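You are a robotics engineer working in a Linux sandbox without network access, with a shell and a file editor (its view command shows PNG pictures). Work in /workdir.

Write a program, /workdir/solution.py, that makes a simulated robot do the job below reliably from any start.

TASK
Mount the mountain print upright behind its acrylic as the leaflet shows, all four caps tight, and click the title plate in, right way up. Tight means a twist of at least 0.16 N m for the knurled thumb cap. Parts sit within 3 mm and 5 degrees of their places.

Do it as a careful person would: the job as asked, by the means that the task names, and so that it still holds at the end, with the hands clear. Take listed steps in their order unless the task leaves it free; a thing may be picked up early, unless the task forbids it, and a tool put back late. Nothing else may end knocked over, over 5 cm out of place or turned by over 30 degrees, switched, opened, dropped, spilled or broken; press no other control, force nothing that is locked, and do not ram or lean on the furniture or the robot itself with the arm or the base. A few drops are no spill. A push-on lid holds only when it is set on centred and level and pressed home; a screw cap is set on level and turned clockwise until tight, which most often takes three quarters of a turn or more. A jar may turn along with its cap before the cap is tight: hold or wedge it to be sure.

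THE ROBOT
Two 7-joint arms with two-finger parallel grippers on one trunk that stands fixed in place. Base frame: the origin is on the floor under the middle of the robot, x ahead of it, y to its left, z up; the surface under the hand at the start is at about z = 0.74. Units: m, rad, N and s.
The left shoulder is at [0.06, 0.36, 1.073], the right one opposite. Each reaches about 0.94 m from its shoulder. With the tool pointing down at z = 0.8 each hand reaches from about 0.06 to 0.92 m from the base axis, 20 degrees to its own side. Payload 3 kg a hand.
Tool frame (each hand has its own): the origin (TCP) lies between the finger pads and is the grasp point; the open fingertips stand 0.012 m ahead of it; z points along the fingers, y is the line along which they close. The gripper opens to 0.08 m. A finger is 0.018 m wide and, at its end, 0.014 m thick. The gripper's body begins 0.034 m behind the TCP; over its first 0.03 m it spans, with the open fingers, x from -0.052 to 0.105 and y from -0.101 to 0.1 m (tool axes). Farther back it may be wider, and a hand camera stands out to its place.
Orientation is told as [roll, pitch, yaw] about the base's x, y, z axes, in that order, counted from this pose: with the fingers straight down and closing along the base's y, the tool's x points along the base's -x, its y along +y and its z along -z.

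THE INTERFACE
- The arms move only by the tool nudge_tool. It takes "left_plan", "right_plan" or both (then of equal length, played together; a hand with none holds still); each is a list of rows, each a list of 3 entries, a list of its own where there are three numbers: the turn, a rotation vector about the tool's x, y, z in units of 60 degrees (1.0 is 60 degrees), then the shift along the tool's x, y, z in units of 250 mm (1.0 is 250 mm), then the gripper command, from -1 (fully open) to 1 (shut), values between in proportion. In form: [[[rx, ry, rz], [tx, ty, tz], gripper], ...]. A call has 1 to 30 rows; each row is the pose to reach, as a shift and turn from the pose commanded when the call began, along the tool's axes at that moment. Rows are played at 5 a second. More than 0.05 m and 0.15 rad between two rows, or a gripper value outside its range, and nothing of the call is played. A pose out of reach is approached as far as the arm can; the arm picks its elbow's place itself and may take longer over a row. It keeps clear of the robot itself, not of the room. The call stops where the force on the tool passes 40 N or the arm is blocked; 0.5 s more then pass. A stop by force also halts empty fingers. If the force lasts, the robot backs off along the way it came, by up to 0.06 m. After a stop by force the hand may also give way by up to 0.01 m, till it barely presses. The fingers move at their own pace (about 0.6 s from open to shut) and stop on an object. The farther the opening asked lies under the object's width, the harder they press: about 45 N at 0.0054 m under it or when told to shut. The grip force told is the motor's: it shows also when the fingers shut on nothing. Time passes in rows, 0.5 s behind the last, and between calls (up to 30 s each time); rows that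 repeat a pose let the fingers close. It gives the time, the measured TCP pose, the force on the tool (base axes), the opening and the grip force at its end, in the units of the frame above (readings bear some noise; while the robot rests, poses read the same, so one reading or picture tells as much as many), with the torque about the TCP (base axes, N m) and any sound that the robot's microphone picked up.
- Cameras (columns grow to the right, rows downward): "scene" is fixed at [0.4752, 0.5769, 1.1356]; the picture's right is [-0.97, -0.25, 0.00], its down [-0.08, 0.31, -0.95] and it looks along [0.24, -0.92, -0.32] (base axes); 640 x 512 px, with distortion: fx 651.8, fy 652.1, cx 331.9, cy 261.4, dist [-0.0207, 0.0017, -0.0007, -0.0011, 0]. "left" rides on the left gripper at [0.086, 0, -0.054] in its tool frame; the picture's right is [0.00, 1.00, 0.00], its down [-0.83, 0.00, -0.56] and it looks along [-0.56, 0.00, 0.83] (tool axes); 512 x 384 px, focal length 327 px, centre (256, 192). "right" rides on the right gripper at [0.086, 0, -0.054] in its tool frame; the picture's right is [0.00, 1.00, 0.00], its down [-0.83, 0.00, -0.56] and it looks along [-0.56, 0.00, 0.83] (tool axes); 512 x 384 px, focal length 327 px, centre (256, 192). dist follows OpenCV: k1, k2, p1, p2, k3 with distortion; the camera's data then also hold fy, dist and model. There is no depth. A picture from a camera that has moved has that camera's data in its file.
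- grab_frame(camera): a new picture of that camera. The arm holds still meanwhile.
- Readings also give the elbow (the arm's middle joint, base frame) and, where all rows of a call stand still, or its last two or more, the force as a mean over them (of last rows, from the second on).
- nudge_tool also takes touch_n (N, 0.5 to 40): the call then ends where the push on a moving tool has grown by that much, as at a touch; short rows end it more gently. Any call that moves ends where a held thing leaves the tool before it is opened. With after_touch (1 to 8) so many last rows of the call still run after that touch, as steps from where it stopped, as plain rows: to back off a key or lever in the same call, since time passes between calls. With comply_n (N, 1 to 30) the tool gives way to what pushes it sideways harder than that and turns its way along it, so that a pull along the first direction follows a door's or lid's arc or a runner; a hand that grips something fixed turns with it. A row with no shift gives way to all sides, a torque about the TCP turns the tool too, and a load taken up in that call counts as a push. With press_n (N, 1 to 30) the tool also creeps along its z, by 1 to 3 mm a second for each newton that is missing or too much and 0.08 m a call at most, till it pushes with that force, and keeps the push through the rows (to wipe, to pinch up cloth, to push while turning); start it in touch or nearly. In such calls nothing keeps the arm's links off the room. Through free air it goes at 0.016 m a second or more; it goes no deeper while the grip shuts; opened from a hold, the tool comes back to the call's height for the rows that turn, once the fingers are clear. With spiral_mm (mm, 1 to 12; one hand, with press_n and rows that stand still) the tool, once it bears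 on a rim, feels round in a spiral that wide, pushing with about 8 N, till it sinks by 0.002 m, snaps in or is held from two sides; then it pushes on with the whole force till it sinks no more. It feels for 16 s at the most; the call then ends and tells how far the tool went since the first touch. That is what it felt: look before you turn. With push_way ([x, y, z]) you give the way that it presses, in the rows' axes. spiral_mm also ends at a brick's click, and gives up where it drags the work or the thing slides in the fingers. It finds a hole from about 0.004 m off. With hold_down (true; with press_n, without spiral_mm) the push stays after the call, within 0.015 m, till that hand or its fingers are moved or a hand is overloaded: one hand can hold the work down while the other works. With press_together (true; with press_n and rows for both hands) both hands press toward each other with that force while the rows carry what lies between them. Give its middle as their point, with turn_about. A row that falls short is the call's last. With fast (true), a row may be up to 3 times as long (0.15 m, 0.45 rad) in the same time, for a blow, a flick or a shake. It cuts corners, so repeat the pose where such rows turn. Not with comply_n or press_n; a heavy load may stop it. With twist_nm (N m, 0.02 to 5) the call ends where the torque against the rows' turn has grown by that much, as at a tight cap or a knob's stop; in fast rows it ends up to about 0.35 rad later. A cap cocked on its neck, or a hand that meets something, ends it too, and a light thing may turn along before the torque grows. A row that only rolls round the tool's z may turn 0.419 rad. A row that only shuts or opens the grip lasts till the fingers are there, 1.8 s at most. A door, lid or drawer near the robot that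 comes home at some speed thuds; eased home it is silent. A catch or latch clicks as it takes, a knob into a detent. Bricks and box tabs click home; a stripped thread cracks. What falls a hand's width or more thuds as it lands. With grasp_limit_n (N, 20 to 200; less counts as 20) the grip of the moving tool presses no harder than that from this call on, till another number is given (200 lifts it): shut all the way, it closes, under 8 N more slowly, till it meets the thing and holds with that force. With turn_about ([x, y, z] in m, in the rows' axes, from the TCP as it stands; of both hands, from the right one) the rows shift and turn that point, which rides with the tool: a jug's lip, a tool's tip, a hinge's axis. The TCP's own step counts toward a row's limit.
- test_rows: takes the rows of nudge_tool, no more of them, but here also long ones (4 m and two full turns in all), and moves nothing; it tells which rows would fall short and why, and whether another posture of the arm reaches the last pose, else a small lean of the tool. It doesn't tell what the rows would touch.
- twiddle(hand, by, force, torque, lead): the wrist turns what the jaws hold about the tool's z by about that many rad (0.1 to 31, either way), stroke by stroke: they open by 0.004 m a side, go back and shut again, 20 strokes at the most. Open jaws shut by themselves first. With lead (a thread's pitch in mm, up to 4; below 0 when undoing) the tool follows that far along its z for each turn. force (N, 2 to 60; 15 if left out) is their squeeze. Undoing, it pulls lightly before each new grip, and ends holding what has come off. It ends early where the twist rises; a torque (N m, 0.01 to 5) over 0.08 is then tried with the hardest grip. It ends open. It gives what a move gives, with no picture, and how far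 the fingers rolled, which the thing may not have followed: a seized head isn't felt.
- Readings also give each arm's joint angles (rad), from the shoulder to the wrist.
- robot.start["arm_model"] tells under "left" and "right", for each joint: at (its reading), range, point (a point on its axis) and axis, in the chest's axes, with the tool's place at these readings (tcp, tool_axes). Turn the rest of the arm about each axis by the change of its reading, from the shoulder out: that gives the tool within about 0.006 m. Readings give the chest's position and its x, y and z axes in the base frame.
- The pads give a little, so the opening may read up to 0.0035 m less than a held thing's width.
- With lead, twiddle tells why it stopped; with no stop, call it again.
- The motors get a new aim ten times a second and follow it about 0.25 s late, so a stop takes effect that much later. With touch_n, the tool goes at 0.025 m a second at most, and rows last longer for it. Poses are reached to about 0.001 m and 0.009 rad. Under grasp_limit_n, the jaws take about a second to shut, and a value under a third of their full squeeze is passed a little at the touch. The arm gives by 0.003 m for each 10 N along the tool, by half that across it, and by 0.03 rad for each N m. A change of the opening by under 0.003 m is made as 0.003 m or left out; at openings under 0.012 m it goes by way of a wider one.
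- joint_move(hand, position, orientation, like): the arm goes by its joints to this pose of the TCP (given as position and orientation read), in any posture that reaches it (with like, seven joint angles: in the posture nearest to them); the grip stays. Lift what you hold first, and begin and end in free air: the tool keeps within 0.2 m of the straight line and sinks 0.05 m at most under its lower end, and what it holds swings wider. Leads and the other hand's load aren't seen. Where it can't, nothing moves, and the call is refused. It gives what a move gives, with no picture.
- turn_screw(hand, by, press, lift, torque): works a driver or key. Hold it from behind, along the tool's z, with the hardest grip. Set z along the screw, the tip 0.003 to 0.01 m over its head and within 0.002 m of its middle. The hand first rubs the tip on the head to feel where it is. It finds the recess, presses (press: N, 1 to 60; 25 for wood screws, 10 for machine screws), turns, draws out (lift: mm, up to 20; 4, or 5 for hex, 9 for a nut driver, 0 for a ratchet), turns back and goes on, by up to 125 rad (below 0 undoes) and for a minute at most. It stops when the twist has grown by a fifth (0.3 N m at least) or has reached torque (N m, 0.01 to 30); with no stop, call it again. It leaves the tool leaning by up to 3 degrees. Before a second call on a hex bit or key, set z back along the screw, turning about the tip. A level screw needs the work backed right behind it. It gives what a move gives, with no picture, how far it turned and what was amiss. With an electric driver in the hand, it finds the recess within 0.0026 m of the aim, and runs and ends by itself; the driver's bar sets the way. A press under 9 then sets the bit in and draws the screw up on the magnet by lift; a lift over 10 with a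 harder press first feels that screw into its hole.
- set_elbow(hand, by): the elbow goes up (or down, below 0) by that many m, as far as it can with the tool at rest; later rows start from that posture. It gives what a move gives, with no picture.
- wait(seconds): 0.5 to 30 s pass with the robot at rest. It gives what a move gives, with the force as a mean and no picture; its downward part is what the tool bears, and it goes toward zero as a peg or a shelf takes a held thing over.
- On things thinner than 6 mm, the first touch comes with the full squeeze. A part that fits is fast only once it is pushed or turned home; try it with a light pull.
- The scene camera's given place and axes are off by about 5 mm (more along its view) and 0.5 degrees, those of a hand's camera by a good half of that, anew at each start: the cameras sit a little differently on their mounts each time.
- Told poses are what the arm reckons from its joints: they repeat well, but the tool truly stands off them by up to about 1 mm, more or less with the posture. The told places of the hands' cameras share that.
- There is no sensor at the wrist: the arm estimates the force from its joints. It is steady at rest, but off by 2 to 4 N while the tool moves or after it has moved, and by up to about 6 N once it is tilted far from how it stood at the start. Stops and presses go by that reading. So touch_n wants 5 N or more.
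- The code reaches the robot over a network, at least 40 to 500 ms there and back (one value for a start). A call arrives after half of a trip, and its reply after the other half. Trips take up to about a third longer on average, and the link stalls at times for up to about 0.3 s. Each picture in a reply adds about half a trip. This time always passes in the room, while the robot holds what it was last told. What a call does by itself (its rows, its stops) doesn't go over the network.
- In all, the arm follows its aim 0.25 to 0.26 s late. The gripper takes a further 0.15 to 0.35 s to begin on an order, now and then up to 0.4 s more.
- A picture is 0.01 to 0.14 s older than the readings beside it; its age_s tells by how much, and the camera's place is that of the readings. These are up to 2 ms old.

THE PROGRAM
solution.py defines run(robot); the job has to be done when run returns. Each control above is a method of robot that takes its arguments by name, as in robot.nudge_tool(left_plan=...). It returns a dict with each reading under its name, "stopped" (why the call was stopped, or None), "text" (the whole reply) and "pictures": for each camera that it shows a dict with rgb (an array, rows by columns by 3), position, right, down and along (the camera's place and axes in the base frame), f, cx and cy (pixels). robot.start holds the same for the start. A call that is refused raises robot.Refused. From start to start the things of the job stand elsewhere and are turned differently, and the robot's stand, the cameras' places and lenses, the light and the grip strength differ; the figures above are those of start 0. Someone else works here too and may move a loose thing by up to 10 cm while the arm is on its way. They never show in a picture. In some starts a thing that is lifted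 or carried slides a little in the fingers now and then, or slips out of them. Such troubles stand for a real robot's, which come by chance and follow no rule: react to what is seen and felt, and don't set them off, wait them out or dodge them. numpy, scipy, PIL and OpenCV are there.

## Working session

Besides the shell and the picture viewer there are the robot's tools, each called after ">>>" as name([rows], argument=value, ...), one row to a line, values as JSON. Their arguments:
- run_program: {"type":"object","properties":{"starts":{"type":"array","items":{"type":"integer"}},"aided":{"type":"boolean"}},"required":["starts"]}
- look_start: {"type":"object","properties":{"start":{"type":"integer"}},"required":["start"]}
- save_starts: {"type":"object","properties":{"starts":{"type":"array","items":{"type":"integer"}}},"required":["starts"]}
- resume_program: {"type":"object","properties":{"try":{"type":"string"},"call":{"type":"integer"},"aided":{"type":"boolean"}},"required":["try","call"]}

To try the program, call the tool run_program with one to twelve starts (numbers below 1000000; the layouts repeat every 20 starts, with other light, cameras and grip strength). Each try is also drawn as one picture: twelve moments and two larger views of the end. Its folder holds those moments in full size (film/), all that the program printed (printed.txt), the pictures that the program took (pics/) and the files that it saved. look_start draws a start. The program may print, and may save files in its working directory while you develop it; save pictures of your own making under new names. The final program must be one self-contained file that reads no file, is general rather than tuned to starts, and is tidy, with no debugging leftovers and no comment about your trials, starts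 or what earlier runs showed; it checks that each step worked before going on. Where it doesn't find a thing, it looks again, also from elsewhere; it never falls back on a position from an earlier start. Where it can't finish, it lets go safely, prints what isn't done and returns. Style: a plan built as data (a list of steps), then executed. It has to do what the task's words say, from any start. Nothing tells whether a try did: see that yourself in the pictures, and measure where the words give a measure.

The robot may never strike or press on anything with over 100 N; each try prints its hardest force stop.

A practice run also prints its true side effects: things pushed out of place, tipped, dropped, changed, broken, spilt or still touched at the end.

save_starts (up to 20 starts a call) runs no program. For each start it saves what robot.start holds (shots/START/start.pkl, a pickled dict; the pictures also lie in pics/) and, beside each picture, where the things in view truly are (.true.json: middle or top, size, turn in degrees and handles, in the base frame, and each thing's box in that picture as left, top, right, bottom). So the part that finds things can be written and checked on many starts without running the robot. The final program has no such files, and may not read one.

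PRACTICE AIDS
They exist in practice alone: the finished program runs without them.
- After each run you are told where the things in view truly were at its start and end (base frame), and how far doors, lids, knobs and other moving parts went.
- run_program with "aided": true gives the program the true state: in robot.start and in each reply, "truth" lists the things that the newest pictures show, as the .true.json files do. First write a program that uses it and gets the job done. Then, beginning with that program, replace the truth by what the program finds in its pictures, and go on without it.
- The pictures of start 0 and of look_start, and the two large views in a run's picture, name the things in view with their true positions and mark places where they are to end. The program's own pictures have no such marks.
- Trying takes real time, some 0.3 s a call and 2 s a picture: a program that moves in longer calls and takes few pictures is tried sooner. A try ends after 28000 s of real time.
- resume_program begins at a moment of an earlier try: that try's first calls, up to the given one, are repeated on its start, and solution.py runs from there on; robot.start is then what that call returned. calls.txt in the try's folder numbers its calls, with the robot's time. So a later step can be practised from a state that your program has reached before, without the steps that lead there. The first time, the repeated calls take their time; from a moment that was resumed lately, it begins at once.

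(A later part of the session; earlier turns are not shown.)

```bash
cd /workdir; cat src/g_finders.py src/h_hands.py
```

```text
# ---------------------------------------------------------------------------
# Finding the panel and the parts
# ---------------------------------------------------------------------------
WORK_HEIGHT = 0.767
LEVEL_SHIFT = [0.004, 0.004, 0, 0, 0, 0]
# Ink in the upper and the lower half of "HIGH PASS AT DAWN", millimetre by millimetre.
LETTERING = ("046574655444566610486556347637730046567621575536659897469741",
             "147575766576676610584478766855752458767401575767977884245841")
TOP_OUTLINES = {"barrel": barrel_top_outline, "cap": cap_top_outline}


def is_wood(hue, saturation, value):
    return (hue > 10) & (hue < 48) & (saturation > 0.3) & (value > 0.15)


def find_panel(view):
    """The panel's rough frame and the hue of its wood, or None."""
    for frame, sizes, filled in blobs(view, UP * WORK_HEIGHT, is_wood, 0.002, 0.5):
        if filled < 0.7 or sizes[0] < 0.2 or sizes[1] > 0.29:
            continue
        guesses = [sweep([view], frame @ pose(axes=about_z(90 * k)), panel_outline, 0.021, 0.0015, (-3, -1.5, 0, 1.5, 3))[0] for k in range(4)]
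        fits = [fit([view], guess, [0.005, 0.005, 0.008, 0.01, 0.01, 0.03], panel_outline, (8, 4, 3, 2, 2)) for guess in guesses]
        panel, share = max(fits, key=lambda found: found[1])
        if share > 0.65:
            steps = np.linspace(-0.09, 0.09, 20)
            colour = np.median(view.flatten(panel, steps, steps)[0], axis=(0, 1))[None, None] / 255
            return pose(panel[:3, 3], about_z(heading(panel))), float(cv2.cvtColor(colour, cv2.COLOR_RGB2HSV)[0, 0, 0])
    return None


def calibrate(views, panel, panel_spread, outline_of=panel_outline):
    """Fit the camera's mount, and within panel_spread the panel, to several views. Gives the panel and the shares."""
    mount = views[0].mount
    cameras = [view.camera for view in views]

    def placed(values, index):
        return inverse(varied(cameras[index], values[:6])) @ varied(panel, values[6:])

    values, shares = solve(views, placed, [0.004] * 3 + [0.008] * 3 + list(panel_spread), outline_of, (16, 10, 6, 4, 3, 2, 2))
    mount.error = varied(mount.error, values[:6])
    return varied(panel, values[6:]), shares


def standing_places(bench, view, pixel, height):
    """Where a point at some height over its floor can be, if it shows at this pixel."""
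    places = []
    for floor in bench.floors():
        point = view.on_plane(pixel, UP * (height - floor.back[2, 3]))
        if abs(bench.floor_under(point) + height - point[2]) < 0.001 and bench.board.beside(point) < 0.15:
            places.append(point)
    return places


def find_standing(bench, view):
    """The barrels and caps that stand upright in a view."""
    maps, found = edge_maps(view), []
    for kind, outline_of in TOP_OUTLINES.items():
        length = Part.SIZES[kind][1]

        def place_of(pixel):
            return next(iter(standing_places(bench, view, pixel, length / 2)), None)

        for _, pixel in search(view, maps, place_of, outline_of, 0.62):
            middle = place_of(pixel)
            if middle is None:
                continue
            top = view.project(middle + UP * length / 2)
            fits = [fit([view], pose(point - UP * length / 2), LEVEL_SHIFT, outline_of, (3, 2, 2))
                    for point in standing_places(bench, view, top, length)]
            frame, share = max(fits, key=lambda found: found[1] - size_error(view, found[0], outline_of), default=(None, 0))
            if share > 0.7:
                found.append(Part(kind, frame))
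    return found


def size_error(view, frame, outline_of):
    """Mean pixels by which an outline misses the edges."""
    to_camera = inverse(view.camera) @ frame
    misses = Match(view, to_camera, outline_of(inverse(to_camera)[:3, 3]), 3).misses(to_camera)
    return float(np.median(np.abs(misses))) if len(misses) else 3.0


def find_lying(bench, view, standing):
    """The barrels that lie on their side in a view."""
    found, eye = [], view.camera[:3, 3]
    others = bench.jig() + [part.block() for part in standing + bench.mounted + bench.loose if part.upright]
    for pixel, axis in glints(view, bench.point(0, 0, TABLE + 2 * BARREL_RADIUS)):
        for top in standing_places(bench, view, pixel, 1.85 * BARREL_RADIUS)[-1:]:
            ray = top + np.linspace(-0.012, 0.06, 30)[:, None] * unit(eye - top)
            if min(block.gaps(ray).min() for block in others) < 0.001 or np.linalg.norm(eye - top) > 0.4:
                continue
            guess = pose(top - UP * 0.85 * BARREL_RADIUS, np.c_[UP, np.cross(axis, UP), axis])
            fits = [fit([view], varied(guess, [0, aside, 0, 0, 0, 0]), [0, 0.002, 0.002, 0.02, 0, 0], barrel_outline, (4, 3, 2, 2), 1.2)
                    for aside in (-0.005, -0.0025, 0, 0.0025, 0.005)]
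            frame, share = max(fits, key=lambda found: found[1])
            if share > 0.4:
                found.append(Part("barrel", frame))
    return found


def find_title(bench, view):
    """The title plate, laid level where its gold label shows, or None."""
    def is_gold(hue, saturation, value):
        return (hue > bench.wood_hue + 8) & (hue < 68) & (saturation > 0.3) & (value > 0.25)

    for frame, sizes, filled in blobs(view, bench.point(0, 0, MAT + TITLE_THICK + TITLE_PINS), is_gold, 0.001, 0.3):
        if filled > 0.6 and 0.005 < sizes[0] < 0.026 and 0.052 < sizes[1] < 0.09:
            if apply(inverse(bench.panel), frame[:3, 3])[0] < BOARD_MIDDLE[0] + BOARD_HALF[0]:
                return Part("title", frame)
    return None


def fit_title(bench, views):
    """The title plate's frame from close views on several sides, with x toward the top of its lettering, or None."""
    sightings = [(view, part.frame) for view in views for part in [find_title(bench, view)] if part]
    if len(sightings) < 2:
        return None
    rays = [unit(frame[:3, 3] - view.camera[:3, 3]) for view, frame in sightings]
    across = [np.eye(3) - np.outer(ray, ray) + 1e-3 * np.eye(3) for ray in rays]
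    middle = np.linalg.solve(sum(across), sum(matrix @ frame[:3, 3] for matrix, (_, frame) in zip(across, sightings)))
    guesses = [pose(middle, sightings[0][1][:3, :3] @ about_y(roll) @ about_x(pitch)) for roll in (0, -35, 35) for pitch in (0, -10, 10)]
    fits = [fit(views, guess, [0.004] * 3 + [0.15, 0.3, 0.1], label_outline, (10, 6, 4, 3, 2, 2)) for guess in guesses]
    frame, share = max(fits, key=lambda found: found[1])
    turned = frame @ pose(axes=about_z(180))
    lead = sum(lettering_match(view, frame) - lettering_match(view, turned) for view in views) / len(views)
    debug('title', share, lead, [round(lettering_match(v, frame if lead > 0 else turned), 2) for v in views])
    if share < 0.7 or abs(lead) < 0.1:
        return None
    return frame if lead > 0 else turned


def lettering_match(view, frame):
    """How well the ink on the label agrees with its words, read in this frame."""
    flat, _ = view.flatten(frame, 0.001875 - 0.00025 * np.arange(16), 0.029875 - 0.00025 * np.arange(240), view.rgb)
    ink = -flat[..., :2].reshape(2, 8, 60, 4, 2).mean(axis=(1, 3, 4))
    expected = np.array([[float(digit) for digit in row] for row in LETTERING])
    detail = [(rows - cv2.blur(rows, (9, 1)))[:, 2:-2].ravel() for rows in (ink.astype(float), expected)]
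    return float(np.corrcoef(*detail)[0, 1])


def observe(bench, view):
    """Bring the list of small loose parts up to date with a view."""
    eye = view.camera[:3, 3]
    taken = bench.jig()[:len(STUDS)] + [part.block() for part in bench.sheets() + bench.mounted]
    title = find_title(bench, view)
    found = [part for part in find_standing(bench, view) if min(block.beside(part.point) for block in taken) > 0.003]
    found += [title] if title else []
    found += find_lying(bench, view, found)
    for part in list(bench.loose):
        if part.kind in SHEETS:
            continue
        rim = part.point + ring(UP * 0.008, 0.04 if part.kind == "title" else 0.016, ANY_COLOUR, 8)[:, :3]
        in_plain_view = (np.linalg.norm(eye - part.point) < 0.26 and view.shows(view.project(rim)).all()
                         and not bench.hidden(part.point + UP * 0.01, eye, part, 0.002))
        seen_again = any(np.linalg.norm((new.point - part.point)[:2]) < 0.015 for new in found)
        if in_plain_view or seen_again or (title and part.kind == "title"):
            bench.loose.remove(part)
    bench.loose += found


def find_sheet(views, guess):
    """The frame of a sheet that lies level near the guess, or None."""
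    frame, _ = sweep(views, guess, sheet_outline, 0.036, 0.0015, np.arange(-12, 13, 1.5))
    frame, share = fit(views, frame, [0.003, 0.003, 0, 0, 0, 0.03], sheet_outline, (4, 3, 2, 2), 1.2)
    return frame if share > 0.5 else None


def picture_colours(view, frame):
    """How blue a sheet's picture area is, and how much lighter its upper part is than its lower one."""
    flat, shown = view.flatten(frame, np.linspace(-0.055, 0.055, 24), np.linspace(-0.06, 0.06, 24))
    blue = (flat[..., 2] - flat[..., 0]) / (flat.sum(axis=2) + 1)
    lower, upper = (np.sum((flat.mean(axis=2) * shown)[rows]) / max(shown[rows].sum(), 1) for rows in (np.s_[:8], np.s_[-8:]))
    return float(np.mean(blue[shown])), float(upper - lower)


# ---------------------------------------------------------------------------
# Getting about, looking and choosing poses
# ---------------------------------------------------------------------------
FARTHEST_PANEL = (0.78, -0.32, WORK_HEIGHT)
RACK_CORNER = (-0.635, -0.218, 0.0)
TRAVEL_HEIGHT, CARRY_HEIGHT = 0.12, 0.07
WANTED_ROOM = 0.005
TOUCH = 7
OVERVIEWS = ((0.58, -0.36), (0.58, -0.10), (0.55, -0.60), (0.40, -0.36), (0.50, 0.12), (0.38, -0.08))
CALIBRATION_VIEWS = ((0, 10, 0.29), (-70, 0, 0.23), (0, 0, 0.20), (80, 0, 0.23), (160, 25, 0.28))
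SURVEY = ((-0.15, -0.33), (0.03, -0.30), (-0.15, -0.10), (-0.15, 0.13), (0.05, 0.16), (0.05, 0.37), (-0.13, 0.39))
WIDER_SURVEY = ((-0.25, 0.42), (-0.25, 0.15), (-0.25, -0.12), (-0.25, -0.38), (-0.05, -0.47), (0.09, -0.17),
                (0.0, 0.0), (0.12, 0.25), (0.02, 0.50))
WATCH_POSTS = ((0.08, 0.27, 0.16), (0.0, 0.27, 0.23), (0.02, 0.19, 0.28))
PARKING = {"left": pose((0.30, 0.20, 1.10), hand_axes(20)), "right": pose((0.50, -0.45, 1.05), hand_axes(0))}


class Hands:
    """The two arms at the bench. The right one works; the left one lends its camera and fetches what only it can reach."""

    def __init__(self, robot):
        self.right, self.left = Arm(robot, "right"), Arm(robot, "left")
        self.arm, self.load = self.right, None
        self.bench, self.watch_posts = None, []

    @property
    def panel(self):
        return self.bench.panel if self.bench else pose(FARTHEST_PANEL)

    @property
    def rack(self):
        """The near corner of the shelf rack that stands beside the right elbow."""
        return apply(self.panel, RACK_CORNER)

    def raised(self, tool):
        return shifted(tool, UP * max(0.0, self.panel[2, 3] + TRAVEL_HEIGHT - tool[2, 3]))

    def travel(self, target, opening=None, step=0.03):
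        """Go up, across and down to a pose."""
        arm = self.arm
        if np.linalg.norm((target - arm.tool)[:2, 3]) > 0.012 or np.linalg.norm((target - arm.tool)[:3, :3]) > 0.15:
            if distance(arm.tool, self.raised(arm.tool)) > 0.005:
                arm.go(self.raised(arm.tool), step=step)
            arm.swing_to(self.raised(target), self.rack)
        arm.go(target, opening=opening, step=step)

    def carry(self, target):
        """Take a held part to a pose, low and around the loose sheets, so that a slip would do little harm."""
        arm, bench = self.arm, self.bench
        start, end = (shifted(tool, UP * max(0.0, self.panel[2, 3] + CARRY_HEIGHT - tool[2, 3])) for tool in (arm.tool, target))
        (x, y, z), (_, last_y, _) = apply(inverse(self.panel), [start[:3, 3], end[:3, 3]])
        lane, gate = -PANEL_HALF[0], math.copysign(min(abs(y), PANEL_HALF[1] + 0.03), y)
        routes = [[start] + [pose(bench.point(*corner, z), start[:3, :3]) for corner in corners] + [end]
                  for corners in ([], [(x, gate)], [(lane, y), (lane, gate)], [(lane, y), (lane, last_y)])]
        sheets = [part.block() for part in bench.loose if part.kind in SHEETS]

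        def price(route):
            legs = [np.linspace(a[:3, 3], b[:3, 3], 20) for a, b in zip(route, route[1:])]
            over = [np.mean([min([1.0] + [sheet.beside(point) for sheet in sheets]) < 0.015 for point in leg]) for leg in legs]
            return sum(np.linalg.norm(leg[-1] - leg[0]) * (1 + 20 * share) for leg, share in zip(legs, over))

        route = min(routes, key=price) + [target]
        if arm.follows(route, self.rack) and min(bench.clearance(tool, arm.opening) for tool in arm.route(route[:-1])[1:]) > -0.001:
            arm.go(*route, step=0.02)
        else:
            debug('HIGH CARRY')
            self.travel(target, step=0.02)

    def park(self, arm):
        if distance(arm.tool, self.raised(arm.tool)) > 0.005:
            arm.go(self.raised(arm.tool))
        if distance(arm.tool, PARKING[arm.side]) > 0.02:
            arm.swing_to(PARKING[arm.side], self.rack)

    def work_with(self, arm):
        """Make one arm the working one, with the other out of its way."""
        self.park(self.left if arm is self.right else self.right)
        self.arm = arm

    def strain(self, tool):
        """A price for poses near the end of the arm's reach or the wrist's range, and for turning the hand."""
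        wound = self.arm.winding(tool)[1]
        return (max(0.0, self.arm.stretch(tool) - 0.69) / 0.015 + max(0.0, abs(wound) - 115) / 30
                + abs(wound - self.arm.winding(self.arm.tool)[1]) / 360)

    def choose(self, options, opening, but=None, least_room=0.0003):
        """The best of (price, pose) options that the arm reaches from above with room for the hand, or None."""
        priced = [(price + self.strain(tool), tool) for price, tool in options if self.arm.within_range(tool)]
        ranked = []
        for price, tool in sorted(priced, key=lambda option: option[0]):
            if len(ranked) >= 6 and price > ranked[5][0]:
                break
            room = self.bench.clearance(tool, opening, but)
            if room > least_room:
                ranked.append((price + 4 * max(0.0, 1 - room / WANTED_ROOM), tool))
                ranked.sort(key=lambda option: option[0])
        for _, tool in ranked[:6]:
            if self.arm.reaches(self.raised(tool), tool, self.rack):
                return tool
        return None

    def look_at(self, point, span, but=None, yaw=0, opening=FULL_OPENING):
        """A picture of a point from the steepest side on which nothing hides it."""
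        options = []
        for turned in range(-90, 181, 30):
            for lean in (0, 12, 24):
                tool = looking_at(point, hand_axes(turned, lean), span)
                eye = apply(tool, CAMERA_IN_TOOL[:3, 3])
                rim = point + ring(np.zeros(3), 0.011, ANY_COLOUR, 6)[:, :3]
                hidden = np.mean([self.bench.hidden(place, eye, but) for place in rim]) if self.arm.within_range(tool) else 1
                options.append((abs(wrapped(turned - yaw)) / 90 + abs(lean - 12) / 24 + 6 * hidden, tool))
        tool = self.choose(options, opening, least_room=0.012)
        if tool is None:
            return None
        self.travel(tool, opening)
        return self.arm.look()

    def survey_view(self, x, y):
        tool = looking_at(self.bench.point(x, y, MAT), hand_axes(0, 8), 0.29)
        for _ in range(20):
            if self.arm.stretch(tool) > WRIST_REACH - 0.02:
                tool = shifted(tool, 0.01 * unit(self.arm.shoulder - tool[:3, 3]) * [1, 1, 0])
        self.travel(tool, FULL_OPENING, step=0.04)
        return self.arm.look()

    def panel_view(self, yaw, lean, span):
        self.travel(looking_at(self.bench.point(-0.03, 0), hand_axes(yaw, lean), span), FULL_OPENING)
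        return self.arm.look()

    def find_bench(self):
        """Find the panel, and learn from several sides where it is and how the camera sits."""
        for x, y in OVERVIEWS:
            self.travel(pose((x, y, WORK_HEIGHT + 0.36), hand_axes(0, 12)), FULL_OPENING)
            found = find_panel(self.arm.look())
            if found:
                break
        else:
            raise Trouble("the panel was not found")
        self.bench, views = Bench(*found), []
        for view in CALIBRATION_VIEWS:
            views.append(self.panel_view(*view))
            self.bench.panel, shares = calibrate(views, self.bench.panel, [0.008] * 3 + [0, 0, 0.03])
        if np.median(shares) < 0.6:
            raise Trouble("the panel was not seen clearly enough to work on")
        rise = self.feel_height(self.bench.frame(-0.03, 0)) - self.bench.panel[2, 3]
        if abs(rise) > 0.008:
            raise Trouble("the panel is not where it was seen")
        self.arm.mount.error[:3, 3] -= rise * CAMERA_IN_TOOL[2, :3]
        self.bench.panel, _ = calibrate(views, shifted(self.bench.panel, UP * rise), [0.004, 0.004, 0, 0, 0, 0.02])

    def watch(self):
        """Pictures of the panel from the left hand's camera."""
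        views = []
        for place in self.watch_posts:
            self.left.swing_to(place, self.rack)
            self.left.settle(place, 0.001)
            views.append(self.left.look())
        return views

    def brief_left(self):
        """Learn how the left camera sits, at the places from which it will watch the sheets."""
        target = self.bench.point(*SHEET_SEAT, STUD_HEIGHT)
        self.watch_posts = []
        for post in WATCH_POSTS:
            eye = self.bench.point(*post)
            while self.left.stretch(camera_pose(eye, target)) > WRIST_REACH - 0.02:
                eye += 0.005 * unit(self.left.shoulder - eye)
            self.watch_posts.append(camera_pose(eye, target))
        self.survey_view(*SURVEY[1])
        _, shares = calibrate(self.watch(), self.bench.panel, [0] * 6)
        debug('left', np.array(shares))
        if np.median(shares) < 0.5:
            raise Mishap("the left camera does not see the panel clearly")

    def refresh_panel(self):
        """Measure the panel again; it has a little play on the board."""
        views = [self.panel_view(*view) for view in (CALIBRATION_VIEWS[0], CALIBRATION_VIEWS[-1])]
        panel, share = fit(views, self.bench.panel, [0.003, 0.003, 0, 0, 0, 0.02], covered_panel_outline, (10, 6, 3, 2, 2))
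        debug('refresh', (panel - self.bench.panel)[:2, 3] * 1000, round(heading(panel) - heading(self.bench.panel), 2), round(share, 2))
        if share < 0.5:
            raise Trouble("the panel is no longer where it was")
        self.bench.panel = panel

    def feel_height(self, place, above=0.012):
        """The height of the surface at a place, felt with the shut fingers."""
        tips = pose(place[:3, 3] + UP * FINGER_TIP, hand_axes(heading(place)))
        self.travel(shifted(tips, UP * above), SHUT)
        if not self.arm.move(shifted(tips, -UP * 0.012), step=0.002, touch_n=TOUCH):
            raise Trouble("the fingers met nothing where a surface should be")
        height = self.arm.tool[2, 3] - FINGER_TIP
        self.arm.move(shifted(tips, UP * above))
        return height

    def take_stock(self):
        """Note where the sheets and the small parts lie."""
        views = [self.survey_view(x, y) for x, y in SURVEY]
        for side in (1, -1):
            guess = self.bench.frame(RESTS[0], side * RESTS[1], REST_TOP + SHEET_THICK)
            view = min(views, key=lambda seen: np.linalg.norm(seen.project(guess[:3, 3]) - seen.centre))
            frame = find_sheet([view], guess)
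            frame = guess if frame is None else frame
            self.bench.loose.append(Part("print" if picture_colours(view, frame)[0] > 0.12 else "acrylic", frame))
        for view in views:
            observe(self.bench, view)

    def locate(self, kind, near):
        """A loose part of this kind, freshly seen from close by."""
        places = iter(SURVEY + WIDER_SURVEY)
        for _ in range(40):
            part = self.bench.nearest(kind, near)
            if part is None:
                place = next(places, None)
                if place is None:
                    break
                observe(self.bench, self.survey_view(*place))
                continue
            for yaw in (0, 90):
                view = self.look_at(part.point + UP * 0.008, 0.19, part, yaw)
                if view is not None:
                    observe(self.bench, view)
                    seen = self.bench.nearest(kind, part.point, 0.03)
                    if seen is not None and seen is not part:
                        return seen
            if part in self.bench.loose:
                self.bench.loose.remove(part)
        raise Trouble(f"no loose {kind} was found")
```

```bash
cd /workdir; cat src/i_parts.py src/j_studs.py
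```

```text
# ---------------------------------------------------------------------------
# Taking small parts and putting them down
# ---------------------------------------------------------------------------
HOVER = 0.035
TITLE_BITE = 0.0065


class Load:
    """A part between the pads: its frame in the tool's, and its width along the closing line."""

    def __init__(self, kind, frame, width):
        self.kind, self.frame, self.width = kind, frame, width


def pad_depth(lean):
    """How far the lowest corner of a leaning pad is under the TCP."""
    return FINGER_TIP * math.cos(rad(lean)) + 0.009 * abs(math.sin(rad(lean)))


def upright_grasps(part, leans):
    """Ways to take a standing barrel or cap by its wall."""
    length = Part.SIZES[part.kind][1]
    options = []
    for yaw in range(-180, 180, 15):
        for lean in leans:
            height = max(length - 0.003, pad_depth(lean) + 0.003) - length / 2
            for aside in (0, -0.003, 0.003) if part.kind == "barrel" else (0,):
                back = (height - length / 4) * math.tan(rad(lean))
                place = part.point + UP * height + about_z(yaw) @ [aside + back, 0, 0]
                options.append((abs(lean) / 15 + abs(aside) / 0.004, pose(place, hand_axes(yaw, lean))))
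    return options


def lying_grasps(part):
    """Ways to take a lying barrel across its wall; those that allow standing it up come first."""
    pad = np.array([(x, 0, z) for x in np.linspace(-0.009, 0.009, 19) for z in np.linspace(-0.006, FINGER_TIP, 19)])
    options = []
    for yaw in math.degrees(math.atan2(part.frame[1, 2], part.frame[0, 2])) + np.array([0, 180]):
        for lean in (-24, -20, -10, 0, 10, 20, 30, 40, 45):
            axes = hand_axes(yaw, lean)
            points = pad @ axes.T
            touching = points[np.abs(points[:, 2] - points[:, 2].min() - (BARREL_RADIUS - 0.0025)) < 0.001]
            price = 0 if lean < -15 else 0.5 if lean > 35 else 5 + abs(lean) / 30
            options.append((price, pose(part.point - touching.mean(axis=0), axes)))
    return options


def title_grasps(part, yaws):
    """Ways to take the title plate: by its ends with yaws of 0 and 180, by its long sides with 90 and -90."""
    options = []
    for yaw in yaws:
        for lean in (0, -10, 10, -20, 20, -35, 35):
            height = pad_depth(lean) - TITLE_BITE
            place = UP * height + about_z(yaw) @ [(height + TITLE_BITE / 2) * math.tan(rad(lean)), 0, 0]
            options.append((abs(lean) / 10, part.frame @ pose(place, hand_axes(yaw, lean))))
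    return options


def sight(view, part):
    """Where a part is, by a picture from just above it."""
    if part.kind == "title":
        frame, share = fit([view], part.frame, [0.002, 0.002, 0, 0, 0, 0.03], label_outline, (8, 4, 3, 2))
    elif part.upright:
        frame, share = fit([view], part.frame, LEVEL_SHIFT, TOP_OUTLINES[part.kind], (8, 4, 3, 2))
    else:
        frame, share = fit([view], part.frame, [0, 0.002, 0.002, 0.02, 0, 0], barrel_outline, (8, 4, 3, 2), 1.2)
    debug('   sight', (frame - part.frame)[:3, 3] * 1000, round(share, 2))
    if share < (0.55 if part.upright else 0.25):
        raise Mishap(f"the {part.kind} is not where it was seen")
    return frame


def way_out(bench, part):
    """A small step away from whatever stands right beside a part."""
    steps = [np.zeros(3)] + list(ring(np.zeros(3), 0.006, ANY_COLOUR, 8)[:, :3])
    blocks = bench.obstacles(part)
    top = part.point + UP * BARREL_HEIGHT / 2
    return max(steps, key=lambda step: min([0.016] + [block.gaps(top + step) for block in blocks]))


def choose_grasp(hands, part, options, width):
    """A grasp and the opening to approach it with."""
    for spare in (0.016, 0.008):
        opening = min(width + spare, FULL_OPENING)
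        grasp = hands.choose(options, opening, part)
        if grasp is not None:
            return grasp, opening
    raise NoRoom(f"there is no room to grasp a {part.kind}")


def take(hands, part, options, width):
    """Grasp a loose part and lift it."""
    arm, bench = hands.arm, hands.bench
    grasp, opening = choose_grasp(hands, part, options, width)
    hover = shifted(grasp, UP * HOVER)
    hands.travel(hover, opening)
    arm.settle(hover, 0.001)
    frame = sight(arm.look(), part)
    grasp, part.frame = frame @ inverse(part.frame) @ grasp, frame
    if arm.move(shifted(grasp, UP * (HOVER - 0.005)), grasp, step=0.006, touch_n=TOUCH + 3):
        raise Mishap(f"the fingers met something on the way to the {part.kind}")
    arm.settle(grasp)
    arm.grip(SHUT, grasp_limit_n=200)
    if not arm.holds(width):
        raise Mishap(f"the fingers did not close properly on the {part.kind}")
    hands.load = Load(part.kind, inverse(arm.tool) @ frame, width)
    hands.load.frame[1, 3] = 0
    bench.loose.remove(part)
    arm.move(shifted(hover, way_out(bench, part) * (part.kind != "title")), step=0.008)
    check_load(hands)


def check_load(hands):
    if not hands.arm.holds(hands.load.width):
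        raise Mishap(f"the {hands.load.kind} slipped out of the fingers")


def measure_load(hands, view):
    """See how the part sits between the pads, in case it has slid."""
    load = hands.load
    check_load(hands)
    outline_of = {"barrel": barrel_outline, "cap": held_cap_outline, "title": label_outline}[load.kind]
    expected = view.tool @ load.frame
    along_pads = pose(expected[:3, 3], view.tool[:3, :3])
    to_camera, offset = inverse(view.camera), inverse(along_pads) @ expected
    best = 0.0
    for slide in (0.0, 0.003, 0.006):
        start = varied(along_pads, [0, 0, slide, 0, 0, 0])
        change, shares = solve([view], lambda values, _: to_camera @ varied(start, values) @ offset,
                               [0.001, 0.0005, 0.002, 0, 0.08, 0], outline_of, (12, 8, 5, 3, 2, 2))
        if shares[0] > best + 0.05:
            best, seen = shares[0], varied(start, change) @ offset
    if best < 0.5:
        debug('   in hand unseen', best)
        raise Mishap(f"the {load.kind} does not sit properly in the fingers")
    debug('   in hand', (inverse(view.tool) @ seen - load.frame)[:3, 3] * 1000, round(angle_between(seen[:3, 2], expected[:3, 2]), 1), round(best, 2))
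    if distance(seen, expected) > 0.0018 or angle_between(seen[:3, 2], expected[:3, 2]) > (1.5 if load.kind == "title" else 4):
        debug('   SLID')
        load.frame = inverse(view.tool) @ seen
        load.frame[1, 3] = 0


def let_go(hands, rise=HOVER):
    arm = hands.arm
    opening, hands.load = min(arm.opening + 0.013, FULL_OPENING), None
    arm.grip(opening)
    arm.move(shifted(arm.tool, UP * rise), step=0.012)


def placings(target, held, yaws=range(-180, 180, 15)):
    """Poses that bring a held part to the target frame, turned about the vertical."""
    return [(0.0, shifted(pose(axes=about_z(yaw)) @ pose(axes=target[:3, :3]) @ inverse(held), target[:3, 3])) for yaw in yaws]


def lean_price(tool):
    """Steep hands are the easiest on the wrist, and forward ones bring it near its straight pose."""
    return angle_between(tool[:3, 2], -UP) / 40 + 2 * max(0.0, tool[0, 2])


def stances(load):
    """Ways to leave a held part on a spot, as (price, pose of the tool relative to the spot)."""
    if load.kind == "title":
        return placings(pose(UP * (TITLE_THICK + TITLE_PINS + 0.0005)), load.frame, (0, 180))
    radius, length = Part.SIZES[load.kind]
    axis = load.frame[:3, 2] * (1 if load.frame[2, 2] < 0 else -1)
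    held = pose(load.frame[:3, 3], np.c_[np.cross([0, 1, 0], axis), [0, 1, 0], axis])
    options = []
    for price, tilt in ((0, 0), (1, 12), (1, -12), (2, 24), (2, -24), (9, 90), (9, -90)):
        rise = length / 2 * math.cos(rad(tilt)) + radius * abs(math.sin(rad(tilt))) + 0.001
        options += [(price + lean_price(tool), tool) for _, tool in placings(pose(UP * rise, about_y(tilt)), held, range(-180, 180, 30))]
    return options


def put_down(hands):
    """Set the held part on a free spot of the mat, upright if the hand has room for that."""
    arm, bench, load = hands.arm, hands.bench, hands.load
    spots = [bench.point(x, y, MAT) for x in np.arange(-0.15, -0.05, 0.02) for y in np.arange(-0.37, 0.40, 0.03)]
    blocks = bench.obstacles() + [bench.plinth]
    wanted = 0.065 if load.kind == "title" else 0.05
    prices = [np.linalg.norm((spot - arm.tool[:3, 3])[:2]) / 0.2 - 80 * min([wanted] + [block.beside(spot) for block in blocks])
              for spot in spots]
    options = [(price + prices[index], shifted(tool, spots[index])) for index in np.argsort(prices)[:10] for price, tool in stances(load)]
    tool = hands.choose(options, min(load.width + 0.012, FULL_OPENING), least_room=0.002)
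    if tool is None:
        raise NoRoom(f"there is no room to put a {load.kind} down")
    hands.carry(shifted(tool, UP * 0.02))
    arm.move(tool, step=0.005, touch_n=TOUCH)
    bench.loose.append(Part(load.kind, pose((arm.tool @ load.frame)[:3, 3])))
    let_go(hands)


def recover(hands):
    """Get the working hand empty and clear again, and look for what it has lost."""
    arm, load = hands.arm, hands.load
    if load and arm.holds(load.width):
        arm.move(shifted(arm.tool, UP * 0.02), step=0.005)
        put_down(hands)
        return
    place = arm.tool[:3, 3]
    let_go(hands)
    if load:
        view = hands.look_at(np.append(place[:2], hands.panel[2, 3]), 0.25)
        if view is not None:
            observe(hands.bench, view)


# ---------------------------------------------------------------------------
# Barrels and caps on the studs
# ---------------------------------------------------------------------------
THREAD_PITCH, THREAD_LENGTH = 0.001, 0.004
TIGHTENING_TWIST, TIGHTENING_GRIP = 0.28, 34
BARREL_LEANS = (0, -10, 10, -20, 20, 30, 40)


def onto_stud(hands, stud, bottom, slack):
    """Lower the held barrel or cap on a stud, until its bottom is within slack of a height over the panel."""
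    arm, bench, load = hands.arm, hands.bench, hands.load
    target = bench.frame(*stud, bottom + Part.SIZES[load.kind][1] / 2)
    clear = UP * (STUD_HEIGHT - bottom)
    tool = hands.choose(placings(target, load.frame), load.width + 0.012, least_room=-0.004)
    if tool is None:
        raise NoRoom("a stud is out of reach")
    target = tool @ load.frame
    hands.carry(shifted(tool, clear + UP * 0.016))
    arm.settle(shifted(tool, clear + UP * 0.013))
    view = arm.look()
    measure_load(hands, view)
    if load.kind == "barrel":
        foot, share = fit([view], bench.frame(*stud), LEVEL_SHIFT, stud_outline, (10, 6, 3, 2, 2))
        debug('   stud', (foot[:3, 3] - bench.point(*stud))[:2] * 1000, round(share, 2))
        target = shifted(target, (foot[:3, 3] - bench.point(*stud)) * (share > 0.5))
    tool = target @ inverse(load.frame)
    arm.move(shifted(tool, clear + UP * 0.003), twist=0.05)
    arm.settle(shifted(tool, clear + UP * 0.003), 0.0002)
    arm.move(tool, step=0.0025, touch_n=TOUCH + 3)
    debug('   down', (arm.tool - tool)[:3, 3] * 1000)
    if arm.tool[2, 3] - tool[2, 3] > slack:
        arm.play([arm.aim] * 3, press_n=8, spiral_mm=3, push_way=(arm.tool[:3, :3].T @ -UP).tolist())
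        arm.move(shifted(arm.tool, UP * (tool[2, 3] - arm.tool[2, 3])), step=0.0025, touch_n=TOUCH + 3)
        debug('   SPIRAL', (arm.tool - tool)[:3, 3] * 1000)
    check_load(hands)
    if arm.tool[2, 3] - tool[2, 3] > slack:
        arm.move(shifted(arm.tool, clear + UP * 0.01), step=0.005)
        raise Mishap(f"the {load.kind} did not go onto its stud")


def barrel_is_on(hands, stud):
    """Whether a barrel is seen on this stud, down on the panel."""
    seat = hands.bench.frame(*stud, BARREL_HEIGHT / 2)
    view = hands.look_at(seat[:3, 3], 0.17)
    if view is None:
        raise NoRoom("a stud cannot be looked at")
    frame, share = fit([view], seat, [0.001, 0.001, 0.001, 0, 0, 0], seated_barrel_outline, (5, 3, 2))
    debug('   seen', round(distance(frame, seat) * 1000, 1), round(share, 2))
    return share > 0.55 and distance(frame, seat) < 0.004


def take_barrel(hands, part):
    take(hands, part, upright_grasps(part, BARREL_LEANS) if part.upright else lying_grasps(part), 2 * BARREL_RADIUS)


def fetch_barrel(hands, near):
    """Get a barrel upright into the right hand. One that lies, or that only the left hand reaches, is first set down anew."""
    for _ in range(5):
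        part = hands.locate("barrel", near)
        debug('barrel', apply(inverse(hands.panel), part.point), part.upright)
        try:
            take_barrel(hands, part)
        except NoRoom:
            debug('LEFT HAND')
            hands.work_with(hands.left)
            take_barrel(hands, part)
        if part.upright and hands.arm is hands.right:
            return
        put_down(hands)
        hands.work_with(hands.right)
    raise Mishap("a barrel could not be stood up")


def mount_barrel(hands, stud):
    bench = hands.bench
    if not barrel_is_on(hands, stud):
        fetch_barrel(hands, bench.point(*stud))
        onto_stud(hands, stud, 0.001, 0.005)
        let_go(hands)
        if not barrel_is_on(hands, stud):
            raise Mishap("a barrel is not down on its stud")
    bench.mounted.append(Part("barrel", bench.frame(*stud, BARREL_HEIGHT / 2)))


def cap_gap(hands, stud):
    """How far a cap on this stud is felt to stand above the acrylic (well below 0: the stud is bare)."""
    seat = hands.bench.frame(*stud, STACK_TOP + CAP_HEIGHT)
    gap = hands.feel_height(seat, 0.016) - seat[2, 3]
    debug('   gap', round(gap * 1000, 1))
    return gap


def cap_resists(arm, grasp):
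    """Whether a fresh firm grip meets the tightening twist within a few degrees."""
    opening = 2 * CAP_RADIUS + 0.011
    arm.go(grasp, opening=opening, twist=0.14)
    arm.grip(SHUT, grasp_limit_n=TIGHTENING_GRIP)
    if not arm.holds(2 * CAP_RADIUS):
        raise Mishap("the cap is no longer on its stud")
    start = arm.tool
    stopped = arm.play([varied(arm.aim, [0, 0, 0, 0, 0, 0.05 * k]) for k in range(1, 25)], twist_nm=TIGHTENING_TWIST)
    turned = angle_between(start[:3, 0], arm.tool[:3, 0])
    debug('   twist', bool(stopped), round(turned))
    arm.grip(opening)
    return bool(stopped) and turned < 15


def screw_down(hands, stud, gap):
    """Spin a cap down its thread and tighten it, until two fresh grips in a row find it tight."""
    arm = hands.arm
    seated = Part("cap", hands.bench.frame(*stud, STACK_TOP + CAP_HEIGHT / 2))
    options = [(abs(arm.winding(tool)[1] - 35) / 60, tool) for _, tool in upright_grasps(seated, (0,))]
    grasp = hands.choose(options, 2 * CAP_RADIUS + 0.012, least_room=-0.004)
    if grasp is None:
        raise NoRoom("a cap is out of reach")
    if hands.load is None:
        hands.travel(shifted(grasp, UP * 0.025), 2 * CAP_RADIUS + 0.016)
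        arm.move(shifted(grasp, UP * gap), step=0.004, touch_n=TOUCH + 3)
    hands.load = None
    for _ in range(10):
        before = arm.tool[2, 3]
        stopped = gap > 0.0005 and arm.twiddle(min(31.0, 2 * math.pi * gap / THREAD_PITCH + 4), THREAD_PITCH)
        gap -= before - arm.tool[2, 3]
        debug('   twiddle', stopped and stopped[:60], round(gap * 1000, 1), round((arm.tool[2, 3] - grasp[2, 3]) * 1000, 1))
        if stopped or gap <= 0.0005:
            if all(cap_resists(arm, shifted(grasp, UP * max(gap, 0.0))) for _ in range(2)):
                return
            gap = max(gap, 0.0006)
    raise Mishap("a cap did not get tight")


def unscrew(hands, stud, gap):
    """Take a cap that has jammed off its stud again."""
    arm = hands.arm
    cap = Part("cap", hands.bench.frame(*stud, STACK_TOP + CAP_HEIGHT / 2 + gap))
    grasp, opening = choose_grasp(hands, cap, upright_grasps(cap, (0,)), 2 * CAP_RADIUS)
    hands.travel(shifted(grasp, UP * 0.025), opening)
    arm.move(grasp, step=0.004, touch_n=TOUCH + 3)
    arm.grip(SHUT, grasp_limit_n=200)
    arm.play([varied(arm.aim, [0, 0, 0, 0, 0, -0.05 * k]) for k in range(1, 13)])
    for _ in range(3):
        arm.twiddle(-18.0, THREAD_PITCH)
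        if arm.holds(2 * CAP_RADIUS):
            arm.grip(SHUT)
            hands.load = Load("cap", inverse(grasp) @ cap.frame, 2 * CAP_RADIUS)
            return
    raise Trouble("a cap is stuck on its stud")


def mount_cap(hands, stud):
    bench = hands.bench
    hands.refresh_panel()
    gap = cap_gap(hands, stud)
    if gap < -0.0025:
        part = hands.locate("cap", bench.point(*stud))
        take(hands, part, upright_grasps(part, (0, 10, -10)), 2 * CAP_RADIUS)
        onto_stud(hands, stud, STACK_TOP + THREAD_LENGTH - 0.002, 0.0045)
        gap = THREAD_LENGTH
    screw_down(hands, stud, gap)
    let_go(hands)
    gap = cap_gap(hands, stud)
    if gap > 0.0015:
        unscrew(hands, stud, gap)
    if abs(gap) > 0.0015:
        raise Mishap("a cap is not down on the acrylic")
    bench.mounted.append(Part("cap", bench.frame(*stud, STACK_TOP + CAP_HEIGHT / 2)))
```

```bash
cd /workdir; cat src/k_sheets.py src/l_title.py src/m_plan.py dev/dbg.py dev/quick.py
```

```text
# ---------------------------------------------------------------------------
# The print and the acrylic. The hand's body is too wide to come in level, so
# the pads take the near edge at a slant and roll flat as the edge rises.
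# ---------------------------------------------------------------------------
BITE = 0.013
RAISED_TILT, CARRY_TILT, THREADING_TILT, PARTING_TILT = 36, 25, 20, 35
HOLE_X = STUDS[0][0] - SHEET_SEAT[0]


def wedge_opening(wedge, skew):
    """The opening at which pads that stand at a wedge angle to a sheet both touch it."""
    depth = BITE * math.cos(rad(skew)) + 0.0085 * abs(math.sin(rad(skew)))
    return (SHEET_THICK + depth * math.sin(rad(wedge))) / math.cos(rad(wedge))


def pinch(sheet, wedge, skew, opening=None):
    """The tool pose that has a sheet's near edge on the lower pad, at a wedge angle and turned by skew."""
    opening = wedge_opening(wedge, skew) if opening is None else opening
    pads = about_y(wedge)
    axes = pads @ about_z(skew) @ about_y(-90) @ about_z(-math.copysign(90, skew)) @ FINGERS_DOWN
    edge = np.array([-SHEET_HALF[0], 0, -SHEET_THICK])
    return sheet @ pose(edge + pads[:, 2] * opening / 2 + axes[:, 2] * (BITE - FINGER_TIP), axes)


def tipped(sheet, hinge, degrees):
    """A sheet with its near edge raised about a line across it."""
    return sheet @ pose(hinge, about_y(degrees)) @ pose(-np.asarray(hinge))


def take_sheet(hands, part, skew):
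    arm, bench = hands.arm, hands.bench
    sheet = part.frame
    for wedge in range(62, 73, 2):
        grasp, opening = pinch(sheet, wedge, skew), wedge_opening(wedge, skew) + 0.010
        before = shifted(grasp, -0.025 * sheet[:3, 0])
        if min(bench.clearance(tool, opening, part) for tool in arm.line(before, grasp, 0.008)) > -0.0035:
            break
    hands.travel(shifted(before, UP * 0.03), opening)
    arm.move(before, step=0.01)
    arm.settle(before)
    stopped = arm.move(grasp, step=0.005, touch_n=TOUCH + 3)
    arm.grip(SHUT, grasp_limit_n=20)
    debug('shut', wedge, stopped, arm.opening, opening - 0.01)
    rests_end = bench.point(RESTS[0] + REST_HALF, apply(inverse(bench.panel), part.point)[1])
    hinge = (apply(inverse(sheet), rests_end)[0], 0, -SHEET_THICK)
    wedges = [wedge]
    while wedges[-1] > 0:
        closing = wedge_opening(wedges[-1], skew) - wedge_opening(wedges[-1] - 1, skew)
        wedges.append(max(0.0, wedges[-1] - 0.0006 / closing))
    stopped = arm.play([pinch(tipped(sheet, hinge, RAISED_TILT * (1 - left / wedge)), left, skew) for left in wedges])
    arm.grip(SHUT, grasp_limit_n=200)
    debug('raised', stopped, arm.opening, arm.force)
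    bench.loose.remove(part)
    return inverse(pinch(np.eye(4), 0, skew))


def over_far_studs(bench, height, tilt):
    """A tilted sheet whose far holes are on the axes of their studs, at a height over the panel."""
    return tipped(bench.frame(*SHEET_SEAT, height + SHEET_THICK / 2), (HOLE_X, 0, -SHEET_THICK / 2), tilt)


def sheet_in_hand(hands, held):
    """How the sheet that hovers over the studs sits in the hand, as the helper sees it, or None."""
    views = hands.watch()
    frame, _ = sweep(views, hands.arm.tool @ held, sheet_outline, 0.015, 0.001, np.arange(-9, 9.1, 0.75))
    frame, share = fit(views, frame, [0.002, 0.002, 0.001, 0.01, 0.01, 0.02], sheet_outline, (4, 3, 2, 2), 1.2)
    d = inverse(hands.arm.tool @ held) @ frame
    debug('in hand', d[:3, 3] * 1000, np.degrees(turn_vector(d[:3, :3])), share)
    return inverse(hands.arm.tool) @ frame if share > 0.5 else None


def lay_sheet(hands, held, floor, skew, error=(0, 0)):
    """Set the far holes just short of their studs, then let the near edge sink on the lower finger as the hand opens.

    The sheet glides forward a little as it comes free, till the studs catch in the holes.
    """
    arm, bench = hands.arm, hands.bench
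    correction = inverse(pinch(np.eye(4), 0, skew) @ held)
    span = HOLE_X + SHEET_HALF[0]
    stages = np.linspace(0, 1, 17)
    edges = STUD_HEIGHT + np.interp(stages, (0, 1), (span * math.sin(rad(CARRY_TILT)), 0.012))
    openings = np.interp(stages, (0, 0.75), (SHEET_THICK, FULL_OPENING))
    slopes = np.interp(stages, (0.75, 1), (CARRY_TILT, PARTING_TILT))
    shorts = np.interp(stages, (0, 0.75), (0.004, 0))
    poses = []
    for edge, opening, slope, short in zip(edges, openings, slopes, shorts):
        height = np.clip(edge - span * math.sin(rad(THREADING_TILT)), floor + SHEET_THICK / 2, STUD_HEIGHT)
        tilt = math.degrees(math.asin((edge - height) / span))
        sheet = shifted(over_far_studs(bench, height, tilt), -short * bench.panel[:3, 0] + [*error, 0])
        poses.append(pinch(sheet @ correction, slope - tilt, skew, opening))
    debug('rooms', np.array([bench.clearance(p, w) for p, w in zip(poses, openings)][::4]))
    arm.move(shifted(poses[0], UP * 0.006), step=0.005, twist=0.03)
    arm.settle(shifted(poses[0], UP * 0.006), 0.0002)
    arm.play([shifted(poses[0], UP * 0.003), poses[0]])
    spy(hands, 'on tips')
    arm.play(poses[2:], openings[2:])
    spy(hands, 'low')
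    back = shifted(arm.tool, -0.025 * bench.panel[:3, 0])
    arm.move(back, step=0.002)
    arm.move(shifted(back, UP * 0.05), step=0.01)
    spy(hands, 'back')


def square_up(hands, beyond):
    """Nudge a sheet that lies on the stud tips into line, edge by edge, with the sides of the open fingers."""
    arm, bench = hands.arm, hands.bench
    for bearing in (0, 90, 180, 270):
        outward = bench.panel[:3, :3] @ about_z(bearing)[:, 0]
        edge = bench.point(*SHEET_SEAT, STUD_HEIGHT + SHEET_THICK) + outward * (SHEET_HALF[bearing % 180 // 90] - beyond)
        options = []
        for side in (1, -1):
            for lean in (0, 8, 16, 22):
                axes = hand_axes(heading(bench.panel) + bearing + 90 * (1 - side), -side * lean)
                options.append((lean / 15, pose(edge - axes @ [side * 0.009, 0, 0.005] + outward * 0.022, axes)))
        start = hands.choose(options, FULL_OPENING)
        if start is None:
            debug('no push', bearing)
            continue
        hands.travel(shifted(start, UP * 0.02), FULL_OPENING)
        if not arm.move(start, step=0.005, touch_n=TOUCH):
            arm.settle(start)
            arm.move(shifted(start, -0.022 * outward), step=0.0015, touch_n=TOUCH)
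            spy(hands, bearing)
        arm.move(shifted(start, -0.015 * outward), shifted(start, UP * 0.03), step=0.01)


def sheet_is_down(hands, floor):
    """Whether the sheet's middle is felt where it would be if it lay on its seat."""
    middle = hands.bench.frame(*SHEET_SEAT, floor + SHEET_THICK)
    return abs(hands.feel_height(middle, 0.028) - middle[2, 3]) < 0.0018


def mount_sheet(hands, kind, floor, skew, error=(0, 0)):
    arm, bench = hands.arm, hands.bench
    hands.refresh_panel()
    part = bench.nearest(kind, bench.point(0, 0))
    x, y, _ = apply(inverse(bench.panel), part.point)
    part.frame = find_sheet([hands.survey_view(x, y)], part.frame)
    held = take_sheet(hands, part, skew)
    hover = over_far_studs(bench, STUD_HEIGHT + 0.016, CARRY_TILT) @ inverse(held)
    arm.go(shifted(arm.tool, UP * 0.03), shifted(hover, bench.panel[:3, 1] * y + UP * 0.008), step=0.01, twist=0.05)
    arm.go(shifted(hover, UP * 0.008), hover, step=0.02)
    held = sheet_in_hand(hands, held)
    spy(hands, 'hover')
    lay_sheet(hands, held, floor, skew, error)
    hands.park(hands.left)
    for beyond in (0, 0.001, None):
        if sheet_is_down(hands, floor):
            break
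        if beyond is None:
            raise Trouble(f"the {kind} does not go down over the studs")
        square_up(hands, beyond)
    bench.mounted.append(Part(kind, bench.frame(*SHEET_SEAT, floor + SHEET_THICK)))


# ---------------------------------------------------------------------------
# The title plate
# ---------------------------------------------------------------------------
CLICK_PUSH = 30


def locate_title(hands):
    """The loose title plate with its full pose, from close views across it."""
    bench = hands.bench
    part = hands.locate("title", bench.point(*TITLE_SEAT))
    views = []
    for turned in (0, 180, 90, -90):
        view = hands.look_at(part.point, 0.16, part, heading(part.frame) + turned)
        views += [view] if view is not None else []
        frame = fit_title(bench, views[-3:])
        if frame is not None:
            part.frame = frame
            debug('title at', apply(inverse(bench.panel), frame[:3, 3]), round(heading(frame)), round(angle_between(frame[:3, 2], UP)))
            return part
    raise Mishap("the title plate was not seen clearly")


def title_offset(bench, frame):
    """The title plate's height above its seat if its pins are over their holes the right way round, else None."""
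    offset = inverse(bench.frame(*TITLE_SEAT, TITLE_THICK)) @ frame
    in_line = np.linalg.norm(offset[:2, 3]) < 0.0025 and np.linalg.norm(turn_vector(offset[:3, :3])) < rad(6)
    return offset[2, 3] if in_line else None


def fetch_title(hands, part):
    """Take the title plate by its ends, which leaves the fingers room beside the sheets."""
    seat = hands.bench.frame(*TITLE_SEAT, TITLE_THICK + 0.002)

    def can_be_set_in(grasp):
        tool = seat @ inverse(part.frame) @ grasp
        return hands.arm.within_range(tool) and hands.bench.clearance(tool, FULL_OPENING, part) > 0.001

    try:
        take(hands, part, [option for option in title_grasps(part, (0, 180)) if can_be_set_in(option[1])], 2 * TITLE_HALF[1])
    except NoRoom:
        take(hands, part, title_grasps(part, (90, -90)), 2 * TITLE_HALF[0])
        raise Mishap("the title plate has to be set down where its ends are free") from None


def set_title_in(hands):
    """Lower the held plate's pins into their holes."""
    arm, load = hands.arm, hands.load
    target = hands.bench.frame(*TITLE_SEAT, TITLE_THICK + 0.002)
    hands.carry(shifted(target @ inverse(load.frame), UP * (TITLE_PINS + 0.012)))
    measure_load(hands, arm.look())
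    tool = target @ inverse(load.frame)
    arm.move(shifted(tool, UP * (TITLE_PINS + 0.001)), twist=0.05)
    arm.settle(shifted(tool, UP * (TITLE_PINS + 0.001)), 0.0002)
    arm.move(tool, step=0.002, touch_n=TOUCH + 3)
    debug('   down', (arm.tool - tool)[:3, 3] * 1000, arm.force)
    if arm.tool[2, 3] - tool[2, 3] > TITLE_PINS - 0.0035:
        arm.play([arm.aim] * 3, press_n=8, spiral_mm=3, push_way=(arm.tool[:3, :3].T @ -UP).tolist())
        debug('   SPIRAL', (arm.tool - tool)[:3, 3] * 1000)
    check_load(hands)
    if arm.tool[2, 3] - tool[2, 3] > TITLE_PINS - 0.0035:
        raise Mishap("the title plate's pins did not find their holes")
    let_go(hands)


def press_title(hands):
    """Push the plate home with the shut fingertips."""
    arm = hands.arm
    tips = pose(hands.bench.point(*TITLE_SEAT, TITLE_THICK + FINGER_TIP), hand_axes(heading(hands.panel)))
    hands.travel(shifted(tips, UP * 0.014), SHUT)
    arm.move(shifted(tips, -UP * 0.003), step=0.002, touch_n=TOUCH)
    debug('   touch', (arm.tool - tips)[2, 3] * 1000, 'click' in arm.text)
    arm.play([arm.aim] * 12, press_n=CLICK_PUSH)
    debug('   press', (arm.tool - tips)[2, 3] * 1000, arm.force, [line for line in arm.text.split('\n') if 'click' in line or 'sound' in line])
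    arm.move(shifted(tips, UP * 0.014), step=0.005)


def mount_title(hands):
    bench = hands.bench
    hands.refresh_panel()
    part = locate_title(hands)
    if title_offset(bench, part.frame) is None:
        fetch_title(hands, part)
        set_title_in(hands)
    else:
        bench.loose.remove(part)
    press_title(hands)
    seat = bench.frame(*TITLE_SEAT, TITLE_THICK)
    gap = hands.feel_height(seat) - seat[2, 3]
    bench.loose.append(Part("title", seat))
    offset = title_offset(bench, locate_title(hands).frame)
    debug('   title gap', gap * 1000, offset)
    if offset is None or abs(gap) > 0.0008:
        raise Mishap("the title plate is not home")


# ---------------------------------------------------------------------------
# The plan
# ---------------------------------------------------------------------------
ATTEMPTS = 8
CORNERS = dict(zip(("top left", "top right", "bottom left", "bottom right"), STUDS))
PLAN = [
    ("find the panel", Hands.find_bench, ()),
    ("set up the left camera", Hands.brief_left, ()),
    ("find the parts", Hands.take_stock, ()),
    *[(f"put a barrel on the {corner} stud", mount_barrel, (stud,)) for corner, stud in CORNERS.items()],
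    ("lay the print on the barrels", mount_sheet, ("print", BARREL_HEIGHT, -25)),
    ("lay the acrylic on the print", mount_sheet, ("acrylic", BARREL_HEIGHT + SHEET_THICK, 25)),
    *[(f"screw a cap tight on the {corner} stud", mount_cap, (stud,)) for corner, stud in CORNERS.items()],
    ("click the title plate in", mount_title, ()),
]


def carry_out(hands, action, arguments):
    """Do one step. Each step checks its own result, and is begun again after a mishap."""
    mishap = None
    for _ in range(ATTEMPTS):
        try:
            if mishap:
                recover(hands)
            hands.work_with(hands.right)
            action(hands, *arguments)
            return
        except Mishap as error:
            debug('MISHAP', error)
            mishap = error
    raise mishap


def withdraw(hands):
    """Set down whatever is still held, and take both hands clear of the work."""
    try:
        if hands.load:
            recover(hands)
    except (Trouble, hands.arm.robot.Refused) as error:
        print(f"Could not set the part down: {error}.")
    for arm in (hands.arm, hands.left, hands.right):
        try:
            hands.park(arm)
        except (Trouble, arm.robot.Refused) as error:
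            print(f"Could not park the {arm.side} arm: {error}.")


def run(robot):
    hands = Hands(robot)
    watch(hands)
    for index, (name, action, arguments) in enumerate(PLAN):
        try:
            debug('##', name, hands.time)
            carry_out(hands, action, arguments)
        except (Trouble, robot.Refused) as error:
            print(f"Stopped, as {error}. Not done: {'; '.join(step[0] for step in PLAN[index:])}.")
            break
    else:
        print("The frame is assembled.")
    withdraw(hands)
    summary(hands)


import sys, traceback
np.set_printoptions(precision=3,suppress=True,linewidth=200)
LOG=[]
def debug(*a):
    s=' '.join(str(np.round(x,4) if isinstance(x,(float,np.floating)) else x) for x in a)
    LOG.append(s); open('log.txt','a').write(s+'\n')
def truth(robot,name,cam='scene'):
    t=robot.grab_frame(camera=cam).get('truth',[])
    return [(x['centre'],x['yaw'],x['tilt']) for x in t if x['name'].startswith(name)]
SPY={'name':'mount','cam':'scene','on':False}
def spy(h,tag):
    if SPY['on']: debug('  spy',tag,truth(h.arm.robot,SPY['name'],SPY['cam']),h.arm.force,h.arm.opening)
def watch(h):
    """log stops and the least elbow room"""
    h.least=[1,None]; h.time=0; h.calls=0
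    for arm in (h.right,h.left):
        def read(r,arm=arm,orig=arm.read):
            h.time=r.get('time'); h.calls+=1
            st=r['stopped']
            if st and not any(k in st for k in ('as much as was asked','twist','torque','it sank')):
                debug('STOP',h.time,arm.side,st[:130],np.array(r[arm.side+'_position']),[f.name for f in traceback.extract_stack()[-6:-1]])
            for k in ('thud','crack','click'):
                if k in r['text']: debug('SOUND',k,h.time,[f.name for f in traceback.extract_stack()[-5:-1]])
            st=orig(r)
            if arm is h.right and h.bench:
                room=arm.linkage.elbow_room(arm.joints,h.rack)
                if room<h.least[0]: h.least=[round(room,3),arm.tool[:3,3].round(3)]
            return st
        arm.read=read
def summary(h):
    debug('time',h.time,'elbow',h.least)
    keys=('STOP','MISHAP','SPIRAL','SLID','LEFT','HIGH','REFUSED','SOUND thud','SOUND crack','SOUND click')
    print({k:n for k in keys for n in [sum(k in l for l in LOG)] if n})
def quick(robot,P=(0.675,-0.326,0.767),sheets=2):
    h=Hands(robot); watch(h)
    h.park(h.left)
    h.travel(pose((0.58,-0.36,WORK_HEIGHT+0.36),hand_axes(0,12)),FULL_OPENING)
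    b=h.bench=Bench(pose(P),30)
    views=[h.panel_view(*v) for v in CALIBRATION_VIEWS]
    b.panel,sh=calibrate(views,b.panel,[.004,.004,0,0,0,.02],covered_panel_outline)
    debug(b.panel[:3,3],np.array(sh))
    if sheets==2: b.mounted=[Part('acrylic',b.frame(*SHEET_SEAT,0.026))]
    return h
```

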